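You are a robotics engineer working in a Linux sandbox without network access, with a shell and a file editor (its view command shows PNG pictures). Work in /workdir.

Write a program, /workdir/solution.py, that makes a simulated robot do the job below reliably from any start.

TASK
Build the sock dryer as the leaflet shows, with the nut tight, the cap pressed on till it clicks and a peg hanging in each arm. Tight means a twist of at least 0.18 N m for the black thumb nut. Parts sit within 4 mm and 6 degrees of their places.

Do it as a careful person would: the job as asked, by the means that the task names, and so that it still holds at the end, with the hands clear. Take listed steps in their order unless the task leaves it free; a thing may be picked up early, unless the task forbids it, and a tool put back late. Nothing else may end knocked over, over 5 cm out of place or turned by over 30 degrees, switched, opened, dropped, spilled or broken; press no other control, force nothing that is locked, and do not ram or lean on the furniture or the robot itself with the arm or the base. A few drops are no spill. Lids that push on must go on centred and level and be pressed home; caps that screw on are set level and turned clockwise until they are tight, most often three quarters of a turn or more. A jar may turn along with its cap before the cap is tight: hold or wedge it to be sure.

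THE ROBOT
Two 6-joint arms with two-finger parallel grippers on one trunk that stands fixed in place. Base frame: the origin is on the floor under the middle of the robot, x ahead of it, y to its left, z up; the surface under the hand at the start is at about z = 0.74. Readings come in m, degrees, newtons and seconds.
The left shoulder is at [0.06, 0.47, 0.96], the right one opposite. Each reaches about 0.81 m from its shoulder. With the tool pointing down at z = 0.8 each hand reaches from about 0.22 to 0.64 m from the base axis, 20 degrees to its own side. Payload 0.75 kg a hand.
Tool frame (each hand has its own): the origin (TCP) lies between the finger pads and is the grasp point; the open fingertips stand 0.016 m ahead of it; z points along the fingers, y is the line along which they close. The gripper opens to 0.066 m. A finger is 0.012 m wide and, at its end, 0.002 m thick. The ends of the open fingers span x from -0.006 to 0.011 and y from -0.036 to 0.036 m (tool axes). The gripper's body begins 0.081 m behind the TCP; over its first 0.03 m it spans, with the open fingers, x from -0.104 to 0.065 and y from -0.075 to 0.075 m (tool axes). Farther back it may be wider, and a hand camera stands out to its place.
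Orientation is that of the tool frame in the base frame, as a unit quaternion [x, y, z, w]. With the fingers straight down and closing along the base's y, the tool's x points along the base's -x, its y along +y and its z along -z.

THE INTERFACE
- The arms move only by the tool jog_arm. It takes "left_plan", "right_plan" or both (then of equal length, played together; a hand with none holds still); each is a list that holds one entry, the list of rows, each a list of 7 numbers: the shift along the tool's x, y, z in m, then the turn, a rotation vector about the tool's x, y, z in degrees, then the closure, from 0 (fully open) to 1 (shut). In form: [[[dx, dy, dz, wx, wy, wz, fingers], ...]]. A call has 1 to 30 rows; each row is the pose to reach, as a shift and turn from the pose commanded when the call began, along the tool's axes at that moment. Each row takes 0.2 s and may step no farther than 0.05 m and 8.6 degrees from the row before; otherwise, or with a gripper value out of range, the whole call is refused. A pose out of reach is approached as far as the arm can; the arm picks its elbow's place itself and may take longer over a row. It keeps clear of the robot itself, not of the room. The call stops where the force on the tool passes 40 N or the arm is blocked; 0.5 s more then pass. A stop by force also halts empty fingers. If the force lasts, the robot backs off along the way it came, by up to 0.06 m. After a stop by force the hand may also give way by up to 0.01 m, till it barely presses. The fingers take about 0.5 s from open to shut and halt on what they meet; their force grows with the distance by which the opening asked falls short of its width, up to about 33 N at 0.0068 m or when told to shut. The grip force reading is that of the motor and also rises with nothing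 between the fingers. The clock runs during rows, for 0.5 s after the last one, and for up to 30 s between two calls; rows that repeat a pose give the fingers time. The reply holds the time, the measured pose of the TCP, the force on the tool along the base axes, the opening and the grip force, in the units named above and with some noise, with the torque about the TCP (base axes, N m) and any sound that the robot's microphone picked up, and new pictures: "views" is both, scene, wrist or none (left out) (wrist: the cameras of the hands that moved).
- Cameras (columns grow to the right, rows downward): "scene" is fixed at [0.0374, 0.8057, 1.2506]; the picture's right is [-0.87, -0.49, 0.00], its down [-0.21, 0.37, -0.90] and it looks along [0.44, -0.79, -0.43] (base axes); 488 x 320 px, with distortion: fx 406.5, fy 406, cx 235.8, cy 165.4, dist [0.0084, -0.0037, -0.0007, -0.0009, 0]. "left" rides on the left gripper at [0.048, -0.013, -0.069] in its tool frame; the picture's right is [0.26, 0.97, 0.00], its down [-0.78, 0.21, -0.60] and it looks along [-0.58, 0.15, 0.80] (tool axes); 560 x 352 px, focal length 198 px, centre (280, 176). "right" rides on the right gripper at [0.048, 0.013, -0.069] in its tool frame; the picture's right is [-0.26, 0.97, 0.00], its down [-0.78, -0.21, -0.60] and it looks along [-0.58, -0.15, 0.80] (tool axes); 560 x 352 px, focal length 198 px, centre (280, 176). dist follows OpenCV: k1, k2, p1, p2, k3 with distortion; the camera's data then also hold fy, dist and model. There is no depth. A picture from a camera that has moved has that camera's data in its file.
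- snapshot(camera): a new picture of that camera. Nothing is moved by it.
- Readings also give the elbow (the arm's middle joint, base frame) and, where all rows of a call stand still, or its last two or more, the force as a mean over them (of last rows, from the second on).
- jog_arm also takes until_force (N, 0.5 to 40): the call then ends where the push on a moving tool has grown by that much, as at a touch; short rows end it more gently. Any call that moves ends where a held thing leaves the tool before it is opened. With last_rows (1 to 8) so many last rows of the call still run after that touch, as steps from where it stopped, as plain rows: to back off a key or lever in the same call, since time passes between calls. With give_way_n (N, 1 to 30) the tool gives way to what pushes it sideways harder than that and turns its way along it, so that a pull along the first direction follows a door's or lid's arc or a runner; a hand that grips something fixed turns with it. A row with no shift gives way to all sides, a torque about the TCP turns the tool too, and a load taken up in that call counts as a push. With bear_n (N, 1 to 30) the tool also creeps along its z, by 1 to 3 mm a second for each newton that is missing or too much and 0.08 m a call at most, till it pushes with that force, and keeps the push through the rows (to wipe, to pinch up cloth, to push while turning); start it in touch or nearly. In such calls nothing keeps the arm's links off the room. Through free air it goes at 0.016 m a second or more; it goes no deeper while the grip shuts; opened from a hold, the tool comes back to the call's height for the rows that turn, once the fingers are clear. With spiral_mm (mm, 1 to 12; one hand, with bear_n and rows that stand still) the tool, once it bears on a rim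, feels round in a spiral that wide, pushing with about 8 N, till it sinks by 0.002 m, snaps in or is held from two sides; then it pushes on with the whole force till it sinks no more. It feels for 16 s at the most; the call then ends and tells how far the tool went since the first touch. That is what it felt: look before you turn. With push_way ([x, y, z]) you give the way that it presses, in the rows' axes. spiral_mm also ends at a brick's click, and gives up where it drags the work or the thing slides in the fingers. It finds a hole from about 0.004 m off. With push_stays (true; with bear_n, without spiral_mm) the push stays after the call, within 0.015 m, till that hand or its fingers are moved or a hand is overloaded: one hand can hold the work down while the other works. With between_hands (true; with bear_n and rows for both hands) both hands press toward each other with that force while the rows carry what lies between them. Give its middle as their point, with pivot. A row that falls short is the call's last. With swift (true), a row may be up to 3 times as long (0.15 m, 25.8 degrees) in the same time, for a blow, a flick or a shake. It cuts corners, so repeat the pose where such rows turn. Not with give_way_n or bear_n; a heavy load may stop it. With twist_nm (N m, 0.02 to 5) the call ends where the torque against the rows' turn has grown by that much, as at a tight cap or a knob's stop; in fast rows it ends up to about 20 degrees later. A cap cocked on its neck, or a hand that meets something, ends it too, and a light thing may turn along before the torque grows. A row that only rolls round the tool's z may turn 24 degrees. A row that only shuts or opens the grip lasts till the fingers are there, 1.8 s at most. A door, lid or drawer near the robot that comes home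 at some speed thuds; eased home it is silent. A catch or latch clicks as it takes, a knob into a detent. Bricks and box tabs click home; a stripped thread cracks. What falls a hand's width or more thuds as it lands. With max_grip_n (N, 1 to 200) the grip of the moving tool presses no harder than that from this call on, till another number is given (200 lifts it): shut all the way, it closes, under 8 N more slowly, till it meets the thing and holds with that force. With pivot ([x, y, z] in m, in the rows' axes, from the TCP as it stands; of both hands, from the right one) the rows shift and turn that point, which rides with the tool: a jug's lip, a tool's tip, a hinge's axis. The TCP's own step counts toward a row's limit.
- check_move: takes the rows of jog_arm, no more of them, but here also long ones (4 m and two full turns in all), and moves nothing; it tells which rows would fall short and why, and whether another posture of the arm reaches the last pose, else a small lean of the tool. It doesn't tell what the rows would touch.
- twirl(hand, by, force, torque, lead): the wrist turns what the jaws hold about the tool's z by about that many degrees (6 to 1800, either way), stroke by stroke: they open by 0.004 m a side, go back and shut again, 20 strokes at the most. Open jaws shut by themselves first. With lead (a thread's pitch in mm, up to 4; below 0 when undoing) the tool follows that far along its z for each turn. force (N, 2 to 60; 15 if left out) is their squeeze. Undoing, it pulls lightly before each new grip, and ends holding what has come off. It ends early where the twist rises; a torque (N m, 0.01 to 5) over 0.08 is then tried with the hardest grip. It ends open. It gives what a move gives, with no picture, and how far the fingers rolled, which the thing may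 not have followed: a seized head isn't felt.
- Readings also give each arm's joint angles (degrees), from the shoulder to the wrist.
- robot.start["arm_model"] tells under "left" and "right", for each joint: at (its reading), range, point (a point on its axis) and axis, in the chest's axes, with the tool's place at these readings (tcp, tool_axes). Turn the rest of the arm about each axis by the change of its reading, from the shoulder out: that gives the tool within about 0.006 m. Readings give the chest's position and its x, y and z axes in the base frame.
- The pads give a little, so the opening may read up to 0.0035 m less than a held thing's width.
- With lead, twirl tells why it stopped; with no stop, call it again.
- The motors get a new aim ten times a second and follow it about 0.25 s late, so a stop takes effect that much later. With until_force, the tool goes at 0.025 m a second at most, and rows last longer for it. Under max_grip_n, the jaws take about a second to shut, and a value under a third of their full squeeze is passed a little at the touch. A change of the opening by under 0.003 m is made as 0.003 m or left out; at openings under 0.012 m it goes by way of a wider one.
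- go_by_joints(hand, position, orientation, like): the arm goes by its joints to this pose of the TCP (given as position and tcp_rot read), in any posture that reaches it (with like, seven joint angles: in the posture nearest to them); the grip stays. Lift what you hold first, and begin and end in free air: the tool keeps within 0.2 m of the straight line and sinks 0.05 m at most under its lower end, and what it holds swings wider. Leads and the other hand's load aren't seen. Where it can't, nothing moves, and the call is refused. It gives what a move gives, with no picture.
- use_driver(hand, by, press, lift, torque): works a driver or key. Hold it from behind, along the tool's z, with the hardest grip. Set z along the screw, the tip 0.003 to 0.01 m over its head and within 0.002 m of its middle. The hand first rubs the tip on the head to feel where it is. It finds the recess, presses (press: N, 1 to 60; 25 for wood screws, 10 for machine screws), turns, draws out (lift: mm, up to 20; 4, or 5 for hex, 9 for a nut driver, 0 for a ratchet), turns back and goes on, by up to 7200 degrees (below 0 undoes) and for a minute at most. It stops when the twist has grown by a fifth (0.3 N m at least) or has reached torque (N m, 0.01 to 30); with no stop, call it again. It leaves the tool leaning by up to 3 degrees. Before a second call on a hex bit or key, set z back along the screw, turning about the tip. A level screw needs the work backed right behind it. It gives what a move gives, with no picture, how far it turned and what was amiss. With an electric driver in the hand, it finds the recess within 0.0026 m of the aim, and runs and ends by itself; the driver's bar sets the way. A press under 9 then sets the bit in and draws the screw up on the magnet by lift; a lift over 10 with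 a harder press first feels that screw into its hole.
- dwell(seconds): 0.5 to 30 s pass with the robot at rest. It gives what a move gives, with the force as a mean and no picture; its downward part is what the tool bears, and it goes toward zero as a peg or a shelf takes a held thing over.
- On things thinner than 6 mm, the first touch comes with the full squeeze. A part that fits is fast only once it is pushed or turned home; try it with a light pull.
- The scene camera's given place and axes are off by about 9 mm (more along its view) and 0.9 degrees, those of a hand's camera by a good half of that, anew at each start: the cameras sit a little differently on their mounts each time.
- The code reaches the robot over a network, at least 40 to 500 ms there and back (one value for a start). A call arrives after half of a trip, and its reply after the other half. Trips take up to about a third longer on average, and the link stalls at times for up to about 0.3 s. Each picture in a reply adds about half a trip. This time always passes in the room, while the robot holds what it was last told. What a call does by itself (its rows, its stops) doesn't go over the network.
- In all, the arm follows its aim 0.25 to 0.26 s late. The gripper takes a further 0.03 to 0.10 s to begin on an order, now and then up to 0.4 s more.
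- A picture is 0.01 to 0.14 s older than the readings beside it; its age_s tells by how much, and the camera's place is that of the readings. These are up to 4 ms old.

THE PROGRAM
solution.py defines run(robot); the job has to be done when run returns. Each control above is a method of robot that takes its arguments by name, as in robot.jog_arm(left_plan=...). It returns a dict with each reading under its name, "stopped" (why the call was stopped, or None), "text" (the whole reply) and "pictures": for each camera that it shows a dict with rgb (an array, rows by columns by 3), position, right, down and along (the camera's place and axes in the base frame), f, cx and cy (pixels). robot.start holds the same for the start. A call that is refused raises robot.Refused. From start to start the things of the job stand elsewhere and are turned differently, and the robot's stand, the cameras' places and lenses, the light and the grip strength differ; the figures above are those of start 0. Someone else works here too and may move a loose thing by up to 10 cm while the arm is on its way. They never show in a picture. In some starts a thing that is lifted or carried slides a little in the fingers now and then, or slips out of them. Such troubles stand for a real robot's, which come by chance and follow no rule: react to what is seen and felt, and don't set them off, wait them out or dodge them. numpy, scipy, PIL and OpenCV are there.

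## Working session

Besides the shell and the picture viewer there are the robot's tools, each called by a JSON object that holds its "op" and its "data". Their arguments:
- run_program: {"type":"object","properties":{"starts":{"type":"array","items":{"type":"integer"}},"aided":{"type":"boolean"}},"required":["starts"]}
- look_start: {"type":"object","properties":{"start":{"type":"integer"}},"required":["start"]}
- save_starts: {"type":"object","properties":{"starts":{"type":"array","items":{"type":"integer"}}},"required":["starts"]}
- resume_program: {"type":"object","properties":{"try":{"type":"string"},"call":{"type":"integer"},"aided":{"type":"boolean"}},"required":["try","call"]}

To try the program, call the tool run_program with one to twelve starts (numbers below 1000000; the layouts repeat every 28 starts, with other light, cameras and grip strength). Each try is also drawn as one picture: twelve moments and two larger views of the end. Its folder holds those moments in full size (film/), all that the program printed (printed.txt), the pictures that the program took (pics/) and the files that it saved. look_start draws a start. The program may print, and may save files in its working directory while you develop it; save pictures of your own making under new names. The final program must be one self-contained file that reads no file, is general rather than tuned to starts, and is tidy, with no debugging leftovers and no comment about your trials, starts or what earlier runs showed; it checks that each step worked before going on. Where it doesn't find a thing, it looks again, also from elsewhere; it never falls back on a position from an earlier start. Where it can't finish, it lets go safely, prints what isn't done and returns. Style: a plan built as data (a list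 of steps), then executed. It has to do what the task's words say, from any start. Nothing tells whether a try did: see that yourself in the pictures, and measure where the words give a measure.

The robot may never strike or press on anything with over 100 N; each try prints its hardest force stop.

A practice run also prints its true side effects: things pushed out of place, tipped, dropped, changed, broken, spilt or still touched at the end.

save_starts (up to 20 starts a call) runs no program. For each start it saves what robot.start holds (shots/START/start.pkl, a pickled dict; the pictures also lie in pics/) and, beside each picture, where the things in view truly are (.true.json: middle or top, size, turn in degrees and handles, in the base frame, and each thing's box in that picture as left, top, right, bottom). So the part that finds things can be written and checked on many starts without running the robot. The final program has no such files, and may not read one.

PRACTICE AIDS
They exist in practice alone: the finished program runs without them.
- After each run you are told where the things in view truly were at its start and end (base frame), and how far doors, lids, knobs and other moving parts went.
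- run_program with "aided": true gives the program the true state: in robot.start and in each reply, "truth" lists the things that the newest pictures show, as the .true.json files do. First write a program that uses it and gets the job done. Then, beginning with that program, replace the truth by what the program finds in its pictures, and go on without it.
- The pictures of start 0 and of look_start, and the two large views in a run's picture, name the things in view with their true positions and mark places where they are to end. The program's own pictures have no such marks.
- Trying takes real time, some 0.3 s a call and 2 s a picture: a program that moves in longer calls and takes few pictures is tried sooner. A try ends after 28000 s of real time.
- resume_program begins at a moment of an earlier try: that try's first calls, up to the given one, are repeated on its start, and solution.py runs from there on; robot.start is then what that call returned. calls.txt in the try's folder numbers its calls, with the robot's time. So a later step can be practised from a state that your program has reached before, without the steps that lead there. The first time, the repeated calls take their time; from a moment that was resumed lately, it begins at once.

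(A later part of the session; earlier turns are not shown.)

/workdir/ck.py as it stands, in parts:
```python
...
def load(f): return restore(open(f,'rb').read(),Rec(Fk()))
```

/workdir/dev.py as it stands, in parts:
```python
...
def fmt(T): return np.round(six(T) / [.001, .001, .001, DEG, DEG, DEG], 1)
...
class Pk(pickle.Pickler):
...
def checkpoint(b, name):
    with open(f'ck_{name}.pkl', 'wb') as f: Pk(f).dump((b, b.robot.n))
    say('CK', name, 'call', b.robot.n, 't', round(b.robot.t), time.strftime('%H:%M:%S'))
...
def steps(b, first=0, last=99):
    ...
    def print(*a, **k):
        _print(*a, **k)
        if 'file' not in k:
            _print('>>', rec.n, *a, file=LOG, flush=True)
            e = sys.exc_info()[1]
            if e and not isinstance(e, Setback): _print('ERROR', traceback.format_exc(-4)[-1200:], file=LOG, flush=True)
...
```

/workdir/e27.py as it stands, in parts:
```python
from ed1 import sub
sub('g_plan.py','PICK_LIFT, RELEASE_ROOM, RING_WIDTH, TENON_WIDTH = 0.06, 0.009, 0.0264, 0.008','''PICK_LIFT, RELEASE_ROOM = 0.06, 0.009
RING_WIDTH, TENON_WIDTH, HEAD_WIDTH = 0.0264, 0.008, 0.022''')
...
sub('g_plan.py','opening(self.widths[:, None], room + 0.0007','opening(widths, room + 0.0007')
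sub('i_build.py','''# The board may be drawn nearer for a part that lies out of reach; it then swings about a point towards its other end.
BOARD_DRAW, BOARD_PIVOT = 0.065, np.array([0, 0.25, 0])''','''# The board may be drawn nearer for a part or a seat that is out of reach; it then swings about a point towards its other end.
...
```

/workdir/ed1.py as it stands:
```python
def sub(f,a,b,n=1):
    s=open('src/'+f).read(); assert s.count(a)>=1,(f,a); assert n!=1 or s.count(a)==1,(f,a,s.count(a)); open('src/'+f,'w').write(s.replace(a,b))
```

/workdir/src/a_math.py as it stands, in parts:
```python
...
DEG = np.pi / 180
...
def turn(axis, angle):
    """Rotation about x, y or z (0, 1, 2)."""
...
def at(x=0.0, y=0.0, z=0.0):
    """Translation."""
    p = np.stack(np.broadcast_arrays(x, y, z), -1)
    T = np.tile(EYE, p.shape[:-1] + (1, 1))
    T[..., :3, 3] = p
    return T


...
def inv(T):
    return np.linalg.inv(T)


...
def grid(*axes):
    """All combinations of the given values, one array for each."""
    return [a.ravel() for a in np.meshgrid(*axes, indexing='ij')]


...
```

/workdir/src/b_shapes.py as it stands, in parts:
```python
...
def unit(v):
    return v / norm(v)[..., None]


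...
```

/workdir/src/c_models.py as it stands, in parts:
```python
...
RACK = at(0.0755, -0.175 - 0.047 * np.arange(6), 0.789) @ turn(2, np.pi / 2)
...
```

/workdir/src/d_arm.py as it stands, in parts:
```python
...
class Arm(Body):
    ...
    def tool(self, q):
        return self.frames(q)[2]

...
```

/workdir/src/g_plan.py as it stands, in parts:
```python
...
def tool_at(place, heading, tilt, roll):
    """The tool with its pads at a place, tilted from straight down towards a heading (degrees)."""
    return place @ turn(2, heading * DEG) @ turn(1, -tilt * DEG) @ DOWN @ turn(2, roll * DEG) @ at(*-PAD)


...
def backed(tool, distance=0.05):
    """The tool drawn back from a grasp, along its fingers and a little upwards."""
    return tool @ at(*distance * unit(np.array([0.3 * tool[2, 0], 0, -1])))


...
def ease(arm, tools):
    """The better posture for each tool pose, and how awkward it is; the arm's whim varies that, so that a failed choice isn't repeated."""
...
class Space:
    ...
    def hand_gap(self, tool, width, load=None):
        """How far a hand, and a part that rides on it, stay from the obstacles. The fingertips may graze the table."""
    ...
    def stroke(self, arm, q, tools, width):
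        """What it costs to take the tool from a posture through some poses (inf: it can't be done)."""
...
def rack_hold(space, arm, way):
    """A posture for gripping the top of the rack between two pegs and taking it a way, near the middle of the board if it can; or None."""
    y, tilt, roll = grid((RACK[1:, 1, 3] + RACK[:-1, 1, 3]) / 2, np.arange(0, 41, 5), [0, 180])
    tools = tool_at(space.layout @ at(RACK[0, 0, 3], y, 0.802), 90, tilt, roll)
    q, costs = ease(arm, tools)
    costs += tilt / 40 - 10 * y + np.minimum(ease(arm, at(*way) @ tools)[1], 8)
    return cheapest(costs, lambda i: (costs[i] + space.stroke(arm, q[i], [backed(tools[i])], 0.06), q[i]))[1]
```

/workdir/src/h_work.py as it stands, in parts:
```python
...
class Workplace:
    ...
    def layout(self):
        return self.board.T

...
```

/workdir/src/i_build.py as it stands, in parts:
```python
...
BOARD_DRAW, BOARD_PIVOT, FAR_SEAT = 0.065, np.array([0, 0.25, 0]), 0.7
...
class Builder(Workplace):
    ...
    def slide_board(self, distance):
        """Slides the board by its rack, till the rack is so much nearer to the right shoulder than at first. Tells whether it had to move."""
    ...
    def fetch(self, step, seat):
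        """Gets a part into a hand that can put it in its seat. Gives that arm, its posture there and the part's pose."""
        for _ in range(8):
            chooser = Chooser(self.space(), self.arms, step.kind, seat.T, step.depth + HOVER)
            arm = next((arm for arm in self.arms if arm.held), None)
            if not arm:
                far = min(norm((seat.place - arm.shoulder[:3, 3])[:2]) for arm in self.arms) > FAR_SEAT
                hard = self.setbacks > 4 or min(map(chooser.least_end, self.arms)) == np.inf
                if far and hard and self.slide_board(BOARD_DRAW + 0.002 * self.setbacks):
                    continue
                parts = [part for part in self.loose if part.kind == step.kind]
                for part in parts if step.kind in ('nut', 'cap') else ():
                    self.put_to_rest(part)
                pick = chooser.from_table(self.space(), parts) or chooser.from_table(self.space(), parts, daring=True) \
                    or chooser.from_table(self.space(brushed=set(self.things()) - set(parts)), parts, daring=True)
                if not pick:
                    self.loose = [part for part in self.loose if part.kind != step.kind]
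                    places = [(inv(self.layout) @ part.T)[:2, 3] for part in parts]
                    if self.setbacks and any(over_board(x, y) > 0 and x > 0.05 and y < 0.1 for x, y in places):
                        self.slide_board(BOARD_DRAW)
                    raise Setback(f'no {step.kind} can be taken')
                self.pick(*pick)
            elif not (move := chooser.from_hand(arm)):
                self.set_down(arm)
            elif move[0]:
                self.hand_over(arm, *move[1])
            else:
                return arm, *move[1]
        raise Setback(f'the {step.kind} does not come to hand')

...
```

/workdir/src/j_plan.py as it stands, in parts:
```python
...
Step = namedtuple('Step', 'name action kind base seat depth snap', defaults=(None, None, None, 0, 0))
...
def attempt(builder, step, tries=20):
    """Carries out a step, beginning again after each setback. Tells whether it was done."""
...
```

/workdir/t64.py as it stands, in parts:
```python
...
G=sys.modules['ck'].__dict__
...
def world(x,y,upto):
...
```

```bash
cd /workdir; export OMP_NUM_THREADS=1 OPENBLAS_NUM_THREADS=1; cat > t101.py <<'E'
from t64 import *
G['say']=lambda *a:None
b=load('runs/036_start166/ck_14.pkl')
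arm=b.arms[1]; arm.whim=np.zeros((2,6))
print(fmt(b.layout))
first=(b.first_layout@RACK[0])[:3,3]
way=0.065*unit((arm.shoulder[:3,3]-first)*[1,1,0]); print(way)
space=b.space(arm)
ys=(RACK[1:, 1, 3] + RACK[:-1, 1, 3]) / 2
y,lean,tilt,roll=grid(ys,[0,6,12,18,24],np.arange(0,41,10),[0,180])
tools = tool_at(space.layout @ at(RACK[0, 0, 3], y, 0.802-0.017*np.sin(lean*DEG))@turn(1,-lean*DEG), 90, tilt, roll)
q,c=ease(arm,tools); c2=ease(arm,at(*way)@tools)[1]
for i in np.where(c<np.inf)[0]:
    print(round(y[i],3),lean[i],tilt[i],roll[i],round(c[i],2),round(c2[i],2),round(space.hand_gap(tools[i],.06),4),round(space.stroke(arm,q[i],[backed(tools[i])],.06),2), np.round(q[i]/DEG))
E
python3 t101.py | head -120
```

```text
[590.8  22.8   0.   -0.    0.    0.3]
[-0.058 -0.03   0.   ]
-0.198 18 20 0 1.13 0.08 0.0049 0.3 [ 22.  65.  34.  15.  60. -75.]
-0.198 18 20 180 0.78 0.09 0.0049 0.3 [ 21.  64.  36.  16.  59. 103.]
-0.198 18 30 0 0.47 0.12 0.0047 0.28 [ 19.  63.  41.  30.  56. -88.]
-0.198 18 30 180 0.42 0.11 0.0047 0.28 [18. 63. 42. 31. 55. 91.]
-0.198 18 40 0 0.39 0.16 0.0014 1.33 [  16.   64.   43.   45.   56. -101.]
-0.198 18 40 180 0.47 0.13 -0.006 inf [15. 64. 43. 46. 56. 78.]
-0.198 24 0 180 2.27 0.09 0.005 0.17 [ 29.  68.  28. -11.  66. 123.]
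-0.198 24 10 0 0.49 0.03 -0.0111 inf [ 26.  62.  39.  -0.  55. -64.]
-0.198 24 10 180 0.37 0.06 0.0049 0.3 [ 25.  61.  42.   0.  53. 115.]
-0.198 24 20 0 0.17 0.08 0.0048 0.3 [ 23.  59.  48.  15.  47. -78.]
-0.198 24 20 180 0.15 0.09 0.0048 0.3 [ 22.  59.  49.  16.  46. 101.]
-0.198 24 30 0 0.13 0.14 0.0047 0.3 [ 20.  58.  52.  33.  45. -95.]
-0.198 24 30 180 0.12 0.12 0.0047 0.3 [19. 59. 52. 34. 44. 84.]
-0.198 24 40 0 0.16 0.18 -0.0008 inf [  16.   60.   52.   50.   47. -111.]
-0.198 24 40 180 0.14 0.14 -0.0086 inf [16. 61. 52. 51. 47. 68.]
-0.246 12 20 0 1.62 0.08 0.0063 0.08 [ 17.  66.  31.  18.  69. -78.]
-0.246 12 20 180 1.25 0.09 0.0063 0.08 [ 16.  65.  33.  19.  68. 100.]
-0.246 12 30 0 0.74 0.12 0.0062 0.07 [ 14.  64.  37.  31.  65. -88.]
-0.246 12 30 180 0.68 0.11 0.0062 0.07 [13. 64. 38. 32. 65. 90.]
-0.246 12 40 0 0.78 0.15 0.0043 0.31 [ 11.  65.  40.  44.  65. -98.]
-0.246 12 40 180 0.89 0.12 -0.006 inf [10. 65. 40. 44. 65. 81.]
-0.246 18 0 0 2.69 0.05 0.0051 0.15 [ 24.  69.  25.  -7.  73. -63.]
-0.246 18 0 180 1.6 0.08 0.0051 0.15 [ 24.  66.  30.  -6.  70. 117.]
-0.246 18 10 0 0.49 0.05 0.005 0.3 [ 21.  61.  39.   5.  61. -71.]
-0.246 18 10 180 0.39 0.07 0.005 0.3 [ 20.  60.  42.   5.  60. 108.]
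-0.246 18 20 0 0.21 0.09 0.0049 0.28 [ 18.  59.  46.  19.  55. -82.]
-0.246 18 20 180 0.18 0.09 0.0049 0.28 [17. 58. 48. 19. 55. 96.]
-0.246 18 30 0 0.16 0.13 0.0048 0.28 [ 14.  58.  50.  34.  54. -95.]
-0.246 18 30 180 0.15 0.11 0.0048 0.28 [14. 59. 50. 34. 54. 83.]
-0.246 18 40 0 0.18 0.16 0.0017 1.16 [  11.   60.   50.   48.   56. -108.]
-0.246 18 40 180 0.17 0.13 -0.006 inf [11. 61. 50. 48. 56. 71.]
-0.246 24 0 0 0.31 0.05 0.005 0.17 [ 25.  60.  43. -11.  58. -59.]
-0.246 24 0 180 0.23 0.09 0.005 0.17 [ 24.  59.  46. -11.  56. 121.]
-0.246 24 10 0 0.06 0.04 0.0049 0.18 [ 22.  56.  52.   2.  49. -70.]
-0.246 24 10 180 0.07 0.06 0.0049 0.18 [ 21.  55.  53.   3.  48. 109.]
-0.246 24 20 0 0.08 0.1 0.0048 0.3 [ 18.  54.  57.  19.  44. -86.]
-0.246 24 20 180 0.08 0.09 0.0048 0.3 [17. 54. 58. 20. 43. 93.]
-0.246 24 30 0 0.12 0.15 0.0047 0.31 [  15.   55.   59.   38.   44. -103.]
-0.246 24 30 180 0.11 0.12 0.0047 0.3 [14. 55. 59. 38. 44. 75.]
-0.246 24 40 0 0.15 0.18 -0.0008 inf [  12.   57.   58.   53.   48. -118.]
-0.246 24 40 180 0.13 0.14 -0.0086 inf [11. 58. 58. 54. 49. 61.]
-0.292 6 30 0 2.37 0.11 0.0062 0.08 [  9.  68.  28.  31.  77. -87.]
-0.292 6 30 180 2.21 0.1 0.0062 0.08 [ 8. 68. 29. 31. 77. 92.]
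-0.292 6 40 0 2.18 0.14 0.006 0.08 [  6.  69.  31.  42.  76. -95.]
-0.292 12 0 180 2.24 0.06 0.0066 0.07 [ 19.  67.  26.  -3.  78. 110.]
-0.292 12 10 0 0.78 0.06 0.0064 0.08 [ 16.  63.  35.   8.  70. -76.]
-0.292 12 10 180 0.64 0.07 0.0064 0.08 [ 15.  62.  37.   8.  69. 103.]
-0.292 12 20 0 0.41 0.09 0.0063 0.08 [ 13.  60.  42.  20.  65. -85.]
-0.292 12 20 180 0.36 0.09 0.0063 0.08 [12. 60. 43. 21. 65. 94.]
-0.292 12 30 0 0.31 0.12 0.0061 0.08 [  9.  60.  45.  33.  64. -95.]
-0.292 12 30 180 0.29 0.11 0.0061 0.08 [ 9. 61. 45. 33. 64. 84.]
-0.292 12 40 0 0.32 0.15 0.0039 0.4 [   6.   62.   45.   45.   66. -104.]
-0.292 12 40 180 0.32 0.12 0.0012 1.39 [ 6. 63. 45. 45. 66. 75.]
-0.292 18 0 0 0.33 0.05 0.0051 0.15 [ 20.  60.  43.  -6.  64. -66.]
-0.292 18 0 180 0.26 0.07 0.0051 0.15 [ 19.  58.  45.  -6.  62. 113.]
-0.292 18 10 0 0.1 0.06 0.005 0.3 [ 17.  56.  50.   7.  57. -76.]
-0.292 18 10 180 0.09 0.07 0.005 0.3 [ 16.  56.  51.   7.  56. 102.]
-0.292 18 20 0 0.09 0.1 0.0049 0.3 [ 13.  55.  54.  21.  53. -89.]
-0.292 18 20 180 0.09 0.09 0.0049 0.3 [12. 55. 54. 22. 53. 90.]
-0.292 18 30 0 0.12 0.14 0.0048 0.3 [  10.   56.   55.   36.   54. -102.]
-0.292 18 30 180 0.1 0.11 0.0048 0.3 [ 9. 56. 55. 37. 54. 77.]
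-0.292 18 40 0 0.15 0.17 0.0014 1.33 [   7.   58.   54.   49.   58. -113.]
-0.292 18 40 180 0.12 0.13 -0.0013 inf [ 6. 59. 54. 49. 58. 66.]
-0.292 24 0 0 0.05 0.05 0.005 0.17 [ 21.  55.  54. -10.  51. -62.]
-0.292 24 0 180 0.08 0.08 0.005 0.17 [ 20.  54.  56. -10.  50. 117.]
-0.292 24 10 0 0.05 0.05 0.0049 0.18 [ 17.  52.  60.   5.  45. -76.]
-0.292 24 10 180 0.06 0.07 0.0049 0.18 [ 16.  52.  61.   6.  44. 103.]
-0.292 24 20 0 0.09 0.11 0.0048 0.3 [ 14.  51.  63.  23.  42. -93.]
-0.292 24 20 180 0.09 0.1 0.0048 0.3 [13. 52. 63. 24. 42. 85.]
-0.292 24 30 0 0.13 0.16 0.0046 0.28 [  10.   53.   64.   41.   45. -110.]
-0.292 24 30 180 0.11 0.12 0.0046 0.28 [ 9. 53. 63. 42. 45. 68.]
-0.292 24 40 0 0.16 0.18 -0.0012 inf [   7.   55.   62.   55.   51. -123.]
-0.292 24 40 180 0.13 0.13 -0.0039 inf [ 6. 56. 61. 55. 51. 56.]
-0.34 6 10 0 2.85 0.06 0.0065 0.07 [ 11.  68.  23.  10.  83. -79.]
-0.34 6 10 180 2.25 0.07 0.0065 0.07 [ 10.  67.  26.  10.  82. 100.]
-0.34 6 20 0 1.4 0.09 0.0063 0.08 [  8.  65.  31.  21.  78. -86.]
-0.34 6 20 180 1.25 0.09 0.0063 0.08 [ 7. 65. 33. 21. 77. 93.]
-0.34 6 30 0 1.14 0.12 0.0062 0.07 [  5.  65.  34.  32.  77. -93.]
-0.34 6 30 180 1.18 0.1 0.0062 0.07 [ 4. 65. 35. 32. 76. 86.]
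-0.34 6 40 0 1.53 0.14 0.0043 0.31 [  2.  67.  35.  43.  78. -99.]
-0.34 6 40 180 1.72 0.12 0.0061 0.08 [ 1. 68. 34. 43. 78. 80.]
-0.34 12 0 0 0.58 0.04 0.0066 0.07 [ 15.  61.  38.  -2.  72. -73.]
-0.34 12 0 180 0.47 0.06 0.0066 0.07 [ 14.  60.  40.  -2.  71. 106.]
-0.34 12 10 0 0.27 0.07 0.0064 0.08 [ 12.  58.  44.  10.  66. -81.]
-0.34 12 10 180 0.24 0.07 0.0064 0.08 [11. 58. 45. 10. 66. 98.]
-0.34 12 20 0 0.19 0.1 0.0063 0.08 [  8.  58.  47.  22.  64. -91.]
-0.34 12 20 180 0.18 0.09 0.0063 0.08 [ 7. 58. 48. 22. 64. 88.]
-0.34 12 30 0 0.19 0.13 0.0062 0.08 [   5.   59.   48.   34.   65. -100.]
-0.34 12 30 180 0.18 0.1 0.0062 0.08 [ 4. 59. 48. 34. 65. 79.]
-0.34 12 40 0 0.25 0.15 0.0039 0.4 [   2.   61.   47.   46.   68. -108.]
-0.34 12 40 180 0.25 0.12 0.006 0.08 [ 1. 62. 47. 46. 69. 71.]
-0.34 18 0 0 0.06 0.05 0.0051 0.15 [ 16.  55.  52.  -5.  59. -71.]
-0.34 18 0 180 0.07 0.06 0.0051 0.15 [ 15.  54.  53.  -4.  58. 108.]
-0.34 18 10 0 0.06 0.07 0.005 0.3 [ 12.  53.  56.   9.  54. -82.]
-0.34 18 10 180 0.07 0.07 0.005 0.3 [11. 53. 57. 10. 53. 96.]
-0.34 18 20 0 0.09 0.11 0.0048 0.3 [  9.  53.  58.  24.  53. -95.]
-0.34 18 20 180 0.09 0.09 0.0048 0.3 [ 8. 53. 59. 24. 53. 83.]
-0.34 18 30 0 0.12 0.14 0.0047 0.3 [   5.   54.   58.   38.   55. -108.]
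-0.34 18 30 180 0.1 0.11 0.0047 0.3 [ 4. 55. 58. 38. 56. 71.]
-0.34 18 40 0 0.15 0.17 0.0014 1.33 [   2.   57.   56.   50.   61. -118.]
-0.34 18 40 180 0.12 0.12 0.0046 0.28 [ 1. 58. 55. 50. 61. 62.]
-0.34 24 0 0 0.05 0.05 0.005 0.17 [ 16.  51.  62.  -8.  47. -67.]
-0.34 24 0 180 0.07 0.07 0.005 0.17 [ 15.  50.  63.  -8.  46. 112.]
-0.34 24 10 0 0.06 0.07 0.0049 0.18 [ 13.  49.  65.   9.  42. -83.]
-0.34 24 10 180 0.07 0.07 0.0049 0.18 [12. 49. 66.  9. 42. 95.]
-0.34 24 20 0 0.1 0.12 0.0048 0.3 [   9.   49.   67.   27.   42. -101.]
-0.34 24 20 180 0.09 0.1 0.0048 0.3 [ 8. 50. 67. 28. 42. 77.]
-0.34 24 30 0 0.14 0.16 0.0046 0.3 [   5.   51.   66.   43.   47. -117.]
-0.34 24 30 180 0.11 0.12 0.0046 0.3 [ 4. 52. 66. 44. 47. 62.]
-0.34 24 40 0 0.16 0.18 -0.0012 inf [   2.   55.   64.   55.   54. -128.]
-0.34 24 40 180 0.12 0.13 0.0045 0.3 [ 1. 56. 63. 55. 54. 52.]
-0.386 6 0 0 2.08 0.04 0.0066 0.07 [ 10.  67.  27.   0.  84. -79.]
-0.386 6 0 180 1.62 0.05 0.0066 0.07 [  9.  65.  29.   0.  82. 101.]
-0.386 6 10 0 0.93 0.07 0.0065 0.08 [  7.  63.  33.  11.  79. -84.]
-0.386 6 10 180 0.86 0.07 0.0065 0.08 [ 6. 63. 34. 11. 78. 95.]
-0.386 6 20 0 0.74 0.09 0.0064 0.08 [  3.  63.  36.  22.  77. -91.]
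-0.386 6 20 180 0.71 0.08 0.0064 0.08 [ 3. 63. 36. 22. 77. 88.]
-0.386 6 30 0 0.79 0.12 0.0063 0.07 [  0.  64.  37.  32.  78. -97.]Exception ignored on flushing sys.stdout:
BrokenPipeError: [Errno 32] Broken pipe
```

```bash
cd /workdir; cat mk.py s8.py; cat dev.py | head -120; grep -n "force draw\|^ck\|STEP" runs/036_start166/trace.txt | head -40
```

```text
import sys,glob,base64
src=''.join(open(f).read() for f in sorted(glob.glob('src/[a-k]_*.py')))
res=base64.b64encode(open(sys.argv[2],'rb').read()).decode() if len(sys.argv)>2 else ''
open('solution.py','w').write(src+open('dev.py').read()+f'\nRESUME={res!r}\n'+open(sys.argv[1]).read())
compile(open('solution.py').read(),'solution.py','exec')
def script(b):
    steps2(b)
def steps2(b):
    for i, step in enumerate(PLAN):
        if i == 15 and b.layout[0, 3] > .57: attempt(b, Step('force draw', lambda b, s: b.slide_board(BOARD_DRAW)), 3)
        ok = attempt(b, step, 10)
        checkpoint(b, f'{i:02d}')
        if not ok:
            print('FAILED', i, step.name)
            break
    else: print('DONE', round(b.robot.t))
    attempt(b, Step('clear', clear_hands), 3)


import sys, fcntl, pickle, time, traceback, os, io, base64
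np.set_printoptions(precision=3, suppress=True, linewidth=200)
LOG = None
CAP = [3600]
def say(*a):
    print(*a, file=LOG, flush=True) if LOG else print(*a)
class Rec:
    def __init__(s, robot, n0=0): s.r, s.start, s.Refused, s.log, s.n, s.t = robot, robot.start, robot.Refused, [], n0, 0
    def __getattr__(s, name):
        if name.startswith('__'): raise AttributeError(name)
        def f(**kw):
            r = getattr(s.r, name)(**kw); s.n += 1; s.t = r.get('time_s', s.t)
            s.log = [(s.n, name, kw, {k: ({c: {**p, 'rgb': cv2.imencode('.png', p['rgb'])[1]} for c, p in v.items()} if k == 'pictures' else v) for k, v in r.items()})]
            with open('log.pk', 'ab') as f: pickle.dump(s.log[0], f)
            if s.n > CAP[0]: raise RuntimeError('too many calls')
            if r.get('stopped'): say('   STOP', s.n, name, r['stopped'])
            for k in r:
                if 'heard' in k or 'reach' in k: say('   NOTE', s.n, k, r[k])
            return r
        return f
def fmt(T): return np.round(six(T) / [.001, .001, .001, DEG, DEG, DEG], 1)
def overlay(p, things, free, sc=2):
    im = cv2.resize(np.clip(p.tones[..., ::-1], 0, 255).astype(np.uint8), None, fx=sc, fy=sc, interpolation=cv2.INTER_CUBIC)
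    for t in things:
        for u in p.project(carry(t.T, p.outline(t, things)[:, :3]))[0]:
            cv2.circle(im, tuple(np.round((u + .5) * sc - .5).astype(int)), 1, (0, 0, 255) if t is free else (0, 255, 0), -1)
    return im
def wrap_method(cls, name):
    def deco(f):
        old = getattr(cls, name); setattr(cls, name, lambda self, *a, **k: f(old, self, *a, **k))
    return deco
@wrap_method(Workplace, 'sight')
def _(old, self, pictures, part=None, *a, **k):
    T, S, t = part and part.T, self.stand.T, time.time()
    with open(f's{self.robot.n:04d}.pkl', 'wb') as f: Pk(f).dump(((self, part, a, [p.n for p in pictures]), self.robot.n))
    old(self, pictures, part, *a, **k)
    say('   sight', self.robot.n, f'{part.kind} {part.rating:.2f} {fmt(inv(T) @ part.T)}' if part else '', f'stand {self.stand.rating:.2f}', fmt(inv(self.layout) @ self.stand.T)[[0, 1, 5]], f'board {self.board.rating:.2f}', np.round(self.board.place[:2] * 1000, 1),
        *[f'{p.arm.side[0]} {1000 * apart(p.T, p.home)[0]:.1f}' for p in pictures], f'{time.time() - t:.1f}s')
    things = list(dict.fromkeys([*self.things(), *[part] * bool(part)]))
    cv2.imwrite(f'o{self.robot.n:04d}.jpg', np.hstack([overlay(p, things, part) for p in pictures[:3]]), [cv2.IMWRITE_JPEG_QUALITY, 75])
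@wrap_method(Picture, '__init__')
def _(old, self, arm, data): old(self, arm, data); self.n = arm.robot.n
@wrap_method(Workplace, 'gather')
def _(old, self, pictures, kinds):
    with open(f'g{self.robot.n:04d}.pkl', 'wb') as f: Pk(f).dump(((self, list(kinds), [(p.n, p.T) for p in pictures]), self.robot.n))
    n = len(self.loose)
    with open(f'/tmp/gather{os.getpid() % 3}.lock', 'w') as lock:
        fcntl.flock(lock, fcntl.LOCK_EX); old(self, pictures, kinds)
    say('   gather', self.robot.n, len(pictures), *[f'{t.kind}:{t.rating:.2f}' + (f'@{np.round(t.place, 3)} up {t.T[2, 2]:.1f}' if len(kinds) == 1 else '') for t in self.loose[n:]], 'missing', [k for k in COUNTS if self.missing(k)])
@wrap_method(Chooser, 'from_table')
def _(old, self, space, parts, **k):
    t = time.time(); c = old(self, space, parts, **k)
    if c: say(f'   pick {time.time() - t:.1f}s', c.arm.side, k, 'skew', round(apart(c.aim, c.grasp)[1] / DEG), 'w', c.width, round(c.opening, 3), 'part', np.round(c.part.place, 3), 'pad', np.round(carry(c.aim, PAD[None])[0], 3), 'z', np.round(c.arm.tool(c.q)[:3, 2], 2), 'q', np.round(c.q / DEG))
    return c
@wrap_method(Chooser, 'from_hand')
def _(old, self, arm):
    t = time.time(); c = old(self, arm)
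    say(f'   from_hand {time.time() - t:.1f}s', arm.side, c and (c[0], (np.round(c[1][0] / DEG), np.round(c[1][1][2, 3], 3)) if not c[0] else (np.round(carry(c[1][0], PAD[None])[0], 3), c[1][1])))
    return c
@wrap_method(Arm, 'take')
def _(old, self, part, aim, grasp, width):
    m = fmt(inv(self.T) @ aim); r = old(self, part, aim, grasp, width); say('   take', self.robot.n, self.side, r, width, self.width, m); return r
@wrap_method(Builder, 'rub')
def _(old, self, arm, goal, radius, deeper):
    a = offset(arm.held, goal)[0]; old(self, arm, goal, radius, deeper); say('   rub', self.robot.n, round(radius * 1000, 1), np.round(1000 * a, 1), np.round(1000 * offset(arm.held, goal)[0], 1))
@wrap_method(Builder, 'lower')
def _(old, self, arm, goal, *a):
    s = offset(arm.held, goal)[0]; r = old(self, arm, goal, *a); say('   lower', self.robot.n, r, np.round(1000 * s, 1), np.round(1000 * offset(arm.held, goal)[0], 1)); return r
@wrap_method(Builder, 'accept')
def _(old, self, step, part, goal):
    s, l = offset(part, goal); r = old(self, step, part, goal); say('   accept', r, np.round(1000 * s, 1), round(l / DEG, 1), round(part.rating, 2)); return r
@wrap_method(Workplace, 'find_again')
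def _(old, self, body, pictures):
    T = body.T; old(self, body, pictures); say('   again', self.robot.n, body.kind, round(body.rating, 2), fmt(inv(T) @ body.T))
class Pk(pickle.Pickler):
    def persistent_id(s, o):
        if isinstance(o, Rec): return ('robot',)
        if isinstance(o, Shape): return ('shape', next(k for k, v in SHAPES.items() if v is o))
        if isinstance(o, type) and globals().get(o.__name__) is o and o.__name__ in ('Builder', 'Arm', 'Thing', 'Body'): return ('class', o.__name__)
def checkpoint(b, name):
    with open(f'ck_{name}.pkl', 'wb') as f: Pk(f).dump((b, b.robot.n))
    say('CK', name, 'call', b.robot.n, 't', round(b.robot.t), time.strftime('%H:%M:%S'))
def restore(data, rec):
    u = pickle.Unpickler(io.BytesIO(data)); u.persistent_load = lambda i: rec if i[0] == 'robot' else SHAPES[i[1]] if i[0] == 'shape' else globals()[i[1]]
    b, rec.n = u.load()
    for a in b.arms: a.__dict__.setdefault('whim', np.zeros((2, 6))); a.__dict__.setdefault('anchored', True); a.__dict__.setdefault('gains', np.ones(3, np.float32))
    return b
_print = print
def steps(b, first=0, last=99):
    for i, step in list(enumerate(PLAN))[first:last]:
        ok = attempt(b, step, 10)
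        checkpoint(b, f'{i:02d}')
        if not ok:
            print('FAILED', i, step.name)
            break
    else: print('DONE', round(b.robot.t))
    attempt(b, Step('clear', clear_hands), 3)
def run(robot):
    global LOG, print
    LOG = open('trace.txt', 'w')
    def print(*a, **k):
        _print(*a, **k)
        if 'file' not in k:
            _print('>>', rec.n, *a, file=LOG, flush=True)
            e = sys.exc_info()[1]
            if e and not isinstance(e, Setback): _print('ERROR', traceback.format_exc(-4)[-1200:], file=LOG, flush=True)
    rec = Rec(robot)
    with open('log.pk', 'wb') as f: pickle.dump(robot.start, f)
    try:
        b = restore(base64.b64decode(RESUME), rec) if RESUME else Builder(rec)
        if RESUME: [a.read(robot.start) for a in b.arms]
        script(b)
    except Exception:
        print(traceback.format_exc(-4)[-1200:])
@wrap_method(Arm, 'twist')
def _(old, self, point):
    t = old(self, point); say('   wind', self.robot.n, round(t, 2), self.force, self.width, self.other.force); return t
@wrap_method(Builder, 'straighten')
409:>> 1406 force draw: the right hand cannot hold the board
411:>> 1406 force draw: the right hand cannot hold the board
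413:>> 1406 force draw: the right hand cannot hold the board
```

```bash
cd /workdir; export OMP_NUM_THREADS=1 OPENBLAS_NUM_THREADS=1; python3 - <<'E'
from ed1 import sub
sub('g_plan.py','''    y, tilt, roll = grid((RACK[1:, 1, 3] + RACK[:-1, 1, 3]) / 2, np.arange(0, 41, 5), [0, 180])
    tools = tool_at(space.layout @ at(RACK[0, 0, 3], y, 0.802), 90, tilt, roll)
    q, costs = ease(arm, tools)
    costs += tilt / 40 - 10 * y + np.minimum(ease(arm, at(*way) @ tools)[1], 8)''','''    y, lean, tilt, roll = grid((RACK[1:, 1, 3] + RACK[:-1, 1, 3]) / 2, [0, 6, 12, 18], np.arange(0, 41, 5), [0, 180])
    tools = tool_at(space.layout @ at(RACK[0, 0, 3], y, 0.802 - 0.017 * np.sin(lean * DEG)) @ turn(1, -lean * DEG), 90, tilt, roll)
    q, costs = ease(arm, tools)
    costs += tilt / 40 + lean / 6 - 10 * y + np.minimum(ease(arm, at(*way) @ tools)[1], 8)''')
sub('i_build.py','''hard = self.setbacks > 4 or min(''','''hard = self.setbacks > 4 and self.setbacks % 2 or min(''')
E
cat > s10.py <<'E'
def script(b):
    attempt(b, Step('force draw', lambda b, s: b.slide_board(BOARD_DRAW)), 3)
    checkpoint(b, 'drawn')
    steps(b, 15, 17)
    attempt(b, Step('back', lambda b, s: b.slide_board(0)), 3)
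    attempt(b, Step('clear', clear_hands), 3)
E
python3 mk.py s10.py runs/036_start166/ck_14.pkl; grep "CK 14" runs/036_start166/trace.txt
cat > t101.py <<'E'
from t64 import *
G['say']=lambda *a:None
for mx,my in ((.585,.02),(.535,.02),(.535,-.13),(.485,-.08),(.435,.02)):
  b=world(mx,my,15); arm=b.arms[1]; arm.whim=np.zeros((2,6)); first=(b.layout@RACK[0])[:3,3]
  way=0.065*unit((arm.shoulder[:3,3]-first)*[1,1,0]); q=rack_hold(b.space(arm),arm,way); print(mx,my,np.round(q/DEG), np.round((inv(b.layout)@arm.tool(q))[:3,2:].T,3).ravel())
E
python3 t101.py
```

```text
CK 14 call 1404 t 2247 11:42:40
0.585 0.02 [10. 63. 37. 25. 71. 92.] [ 0.095  0.423 -0.901  0.075 -0.302  0.808]
0.535 0.02 [18. 60. 45. 31. 68. 98.] [-0.     0.5   -0.866  0.076 -0.208  0.809]
0.535 -0.13 [ 14.  54.  51.   0.  75. 104.] [-0.     0.    -1.     0.076 -0.203  0.813]
0.485 -0.08 [ 21.  47.  65.   0.  68. -69.] [-0.     0.    -1.     0.076 -0.193  0.813]
0.435 0.02 [ 33.  47.  64.   0.  69. -57.] [ 0.     0.    -1.     0.076 -0.193  0.813]
```

{"op": "resume_program", "data": {"try": "036_start166", "call": 1404, "aided": true}}

```text
start 166: the program ran to its end; ended at 2606 s after 185 calls; force stops 0; side effects: none; picture: runs/037_start166/film.png
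truly, at the start (base frame, m): peg dish middle [0.4, 0.346, 0.77], turned -94.0 degrees; mast sleeve middle [0.48, 0.304, 0.77], turned -111.0 degrees; mast sleeve middle [0.432, 0.227, 0.77], turned -175.0 degrees; dryer hub middle [0.595, -0.144, 0.761], turned 43.0 degrees; dryer arm middle [0.633, 0.402, 0.768], turned -167.0 degrees; hanging peg middle [0.661, -0.155, 0.789], turned -90.0 degrees; dryer arm middle [0.548, 0.358, 0.757], turned 92.0 degrees; hanging peg middle [0.661, -0.202, 0.789], turned -90.0 degrees; dryer arm middle [0.634, 0.333, 0.768], turned 0.0 degrees; hanging peg middle [0.661, -0.249, 0.789], turned -90.0 degrees; dryer arm middle [0.634, 0.287, 0.768], turned 0.0 degrees; hanging peg middle [0.661, -0.296, 0.789], turned -90.0 degrees; dryer arm middle [0.54, 0.497, 0.748], turned 29.0 degrees; hanging peg middle [0.661, -0.343, 0.789], turned -90.0 degrees; dryer arm middle [0.737, 0.331, 0.749], turned 93.0 degrees; hanging peg middle [0.661, -0.39, 0.789], turned -90.0 degrees
truly, at the end (base frame, m): peg dish middle [0.578, 0.017, 0.79], turned -55.0 degrees; mast sleeve middle [0.579, 0.017, 0.874], turned -102.0 degrees; mast sleeve middle [0.579, 0.017, 0.832], turned 98.0 degrees; dryer hub middle [0.578, 0.017, 0.907], turned 88.0 degrees; dryer arm middle [0.641, 0.049, 0.917], turned 27.0 degrees; hanging peg middle [0.651, -0.16, 0.789], turned -91.0 degrees; dryer arm middle [0.581, 0.087, 0.917], turned 88.0 degrees; hanging peg middle [0.65, -0.207, 0.789], turned -91.0 degrees; dryer arm middle [0.576, -0.053, 0.917], turned -92.0 degrees; hanging peg middle [0.671, -0.043, 0.915], turned -32.0 degrees; dryer arm middle [0.518, 0.054, 0.917], turned 149.0 degrees; hanging peg middle [0.648, -0.301, 0.789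], turned -91.0 degrees; dryer arm middle [0.637, -0.02, 0.917], turned -33.0 degrees; hanging peg middle [0.647, -0.348, 0.789], turned -91.0 degrees; dryer arm middle [0.516, -0.016, 0.917], turned -152.0 degrees; hanging peg middle [0.677, 0.067, 0.915], turned -12.0 degrees
peg 1: the peg needs a new grip
DONE 2532
```

```bash
cd /workdir; ls runs | tail -3; grep -v "sight" runs/037_start166/trace.txt | head -60; grep "sight" runs/037_start166/trace.txt | head -8; tail -4 runs/037_start166/trace.txt
```

```text
036_start163
036_start166
037_start166
   slid 1433 0.065 [-35.  -11.5   0.1  -0.    0.   -4.2]
CK drawn call 1433 t 2305 12:36:02
   pick 16.4s right {} skew 0 w 0.022 0.033 part [ 0.604 -0.405  0.789] pad [ 0.    -0.     0.027] z [-0.01 -0.01 -1.  ] q [  7.  49.  58.   1.  76. -74.]
   take 1442 right True 0.022 0.0214 [-0.6  0.2  1.3  0.1 -0.1  0.1]
   from_hand 2.0s right None
>> 1446 peg 1: the peg needs a new grip
   gather 1460 4 peg:0.75@[ 0.388 -0.131  0.759] up 0.1 missing []
   pick 0.1s left {} skew 0 w 0.022 0.033 part [ 0.388 -0.131  0.759] pad [-0.     0.     0.027] z [ 0.21 -0.39 -0.89] q [-64.  64.  44.   1.  48. 102.]
   take 1471 left True 0.022 0.0216 [ 0.   0.2 -0.1 -0.1  0.  -0.1]
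   from_hand 0.0s left (0, (array([-21.,  61.,  39., -78.,  54.,  91.]), np.float64(0.92)))
   lower 1497 True [ 0.7  0.1 52.2] [-1.1  0.3  0.1]
   again 1500 board 0.54 [ 0.1  0.  -0.   0.   0.   0. ]
   straighten 1501 -0.5 (0.80) -0.5 (0.80)
   accept True [-0.7  0.4  0.6] 0.7 0.73
CK 15 call 1507 t 2456 12:37:57
   pick 2.1s right {} skew 0 w 0.022 0.033 part [ 0.612 -0.263  0.789] pad [0.    0.    0.027] z [ 0.96 -0.07 -0.26] q [ 32.  46. 102.  50. -48. -23.]
   take 1517 right True 0.022 0.0216 [-0.3 -0.6  1.  -0.  -0.1 -0. ]
   from_hand 0.0s right (0, (array([  27.,   48.,   64.,  100.,   29., -107.]), np.float64(0.92)))
   lower 1546 True [-0.2 -0.2 52.6] [-0.2 -0.1  4.3]
   straighten 1550 -0.3 (0.83) -0.3 (0.83)
   accept True [-1.4 -1.5  0.3] 1.8 0.77
CK 16 call 1556 t 2532 12:38:54
>> 1556 DONE 2532
   slid 1588 0 [-7.8 -4.5  0.1 -0.   0.  -1.1]
   sight 1409  stand 0.00 [ 0.2  0.9 -0.3] board 0.84 [591.   23.2] r 1.2 0.1s
   sight 1433  stand 0.00 [ 0.2  0.9 -0.3] board 0.81 [556.5   9.7] r 1.7 r 1.7 l 0.4 l 0.8 0.1s
   sight 1437 peg 0.66 [ 0.3 -1.8  0.2 -2.1  1.2  1.8] stand 0.77 [-0.1  0.2 -0.1] board 0.79 [556.6   9.7] r 1.4 0.4s
   sight 1460  stand 0.75 [ 0.7  1.1 -0.1] board 0.74 [556.5   9.9] r 0.6 0.0s
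   sight 1460  stand 0.00 [ 0.7  1.1 -0.1] board 0.75 [556.3   9.9] r 0.4 0.0s
   sight 1460  stand 0.72 [ 0.5  1.3 -0.2] board 0.77 [556.2  10. ] r 0.2 0.0s
   sight 1460  stand 0.62 [0.6 1.5 0.2] board 0.71 [556.4  10. ] r 0.4 0.0s
   sight 1465 peg 0.73 [-0.6  1.   0.3 -0.5 -0.1  0.3] stand 0.00 [0.6 1.5 0.2] board 0.80 [556.6  10.4] l 1.5 0.5s
>> 1556 DONE 2532
   sight 1564  stand 0.00 [-1.2  0.9 -1.6] board 0.50 [558.3  10.8] r 1.5 0.1s
   sight 1588  stand 0.00 [-1.2  0.9 -1.6] board 0.89 [583.7  16.8] r 0.2 r 1.1 l 0.4 l 0.5 0.1s
   slid 1588 0 [-7.8 -4.5  0.1 -0.   0.  -1.1]
```

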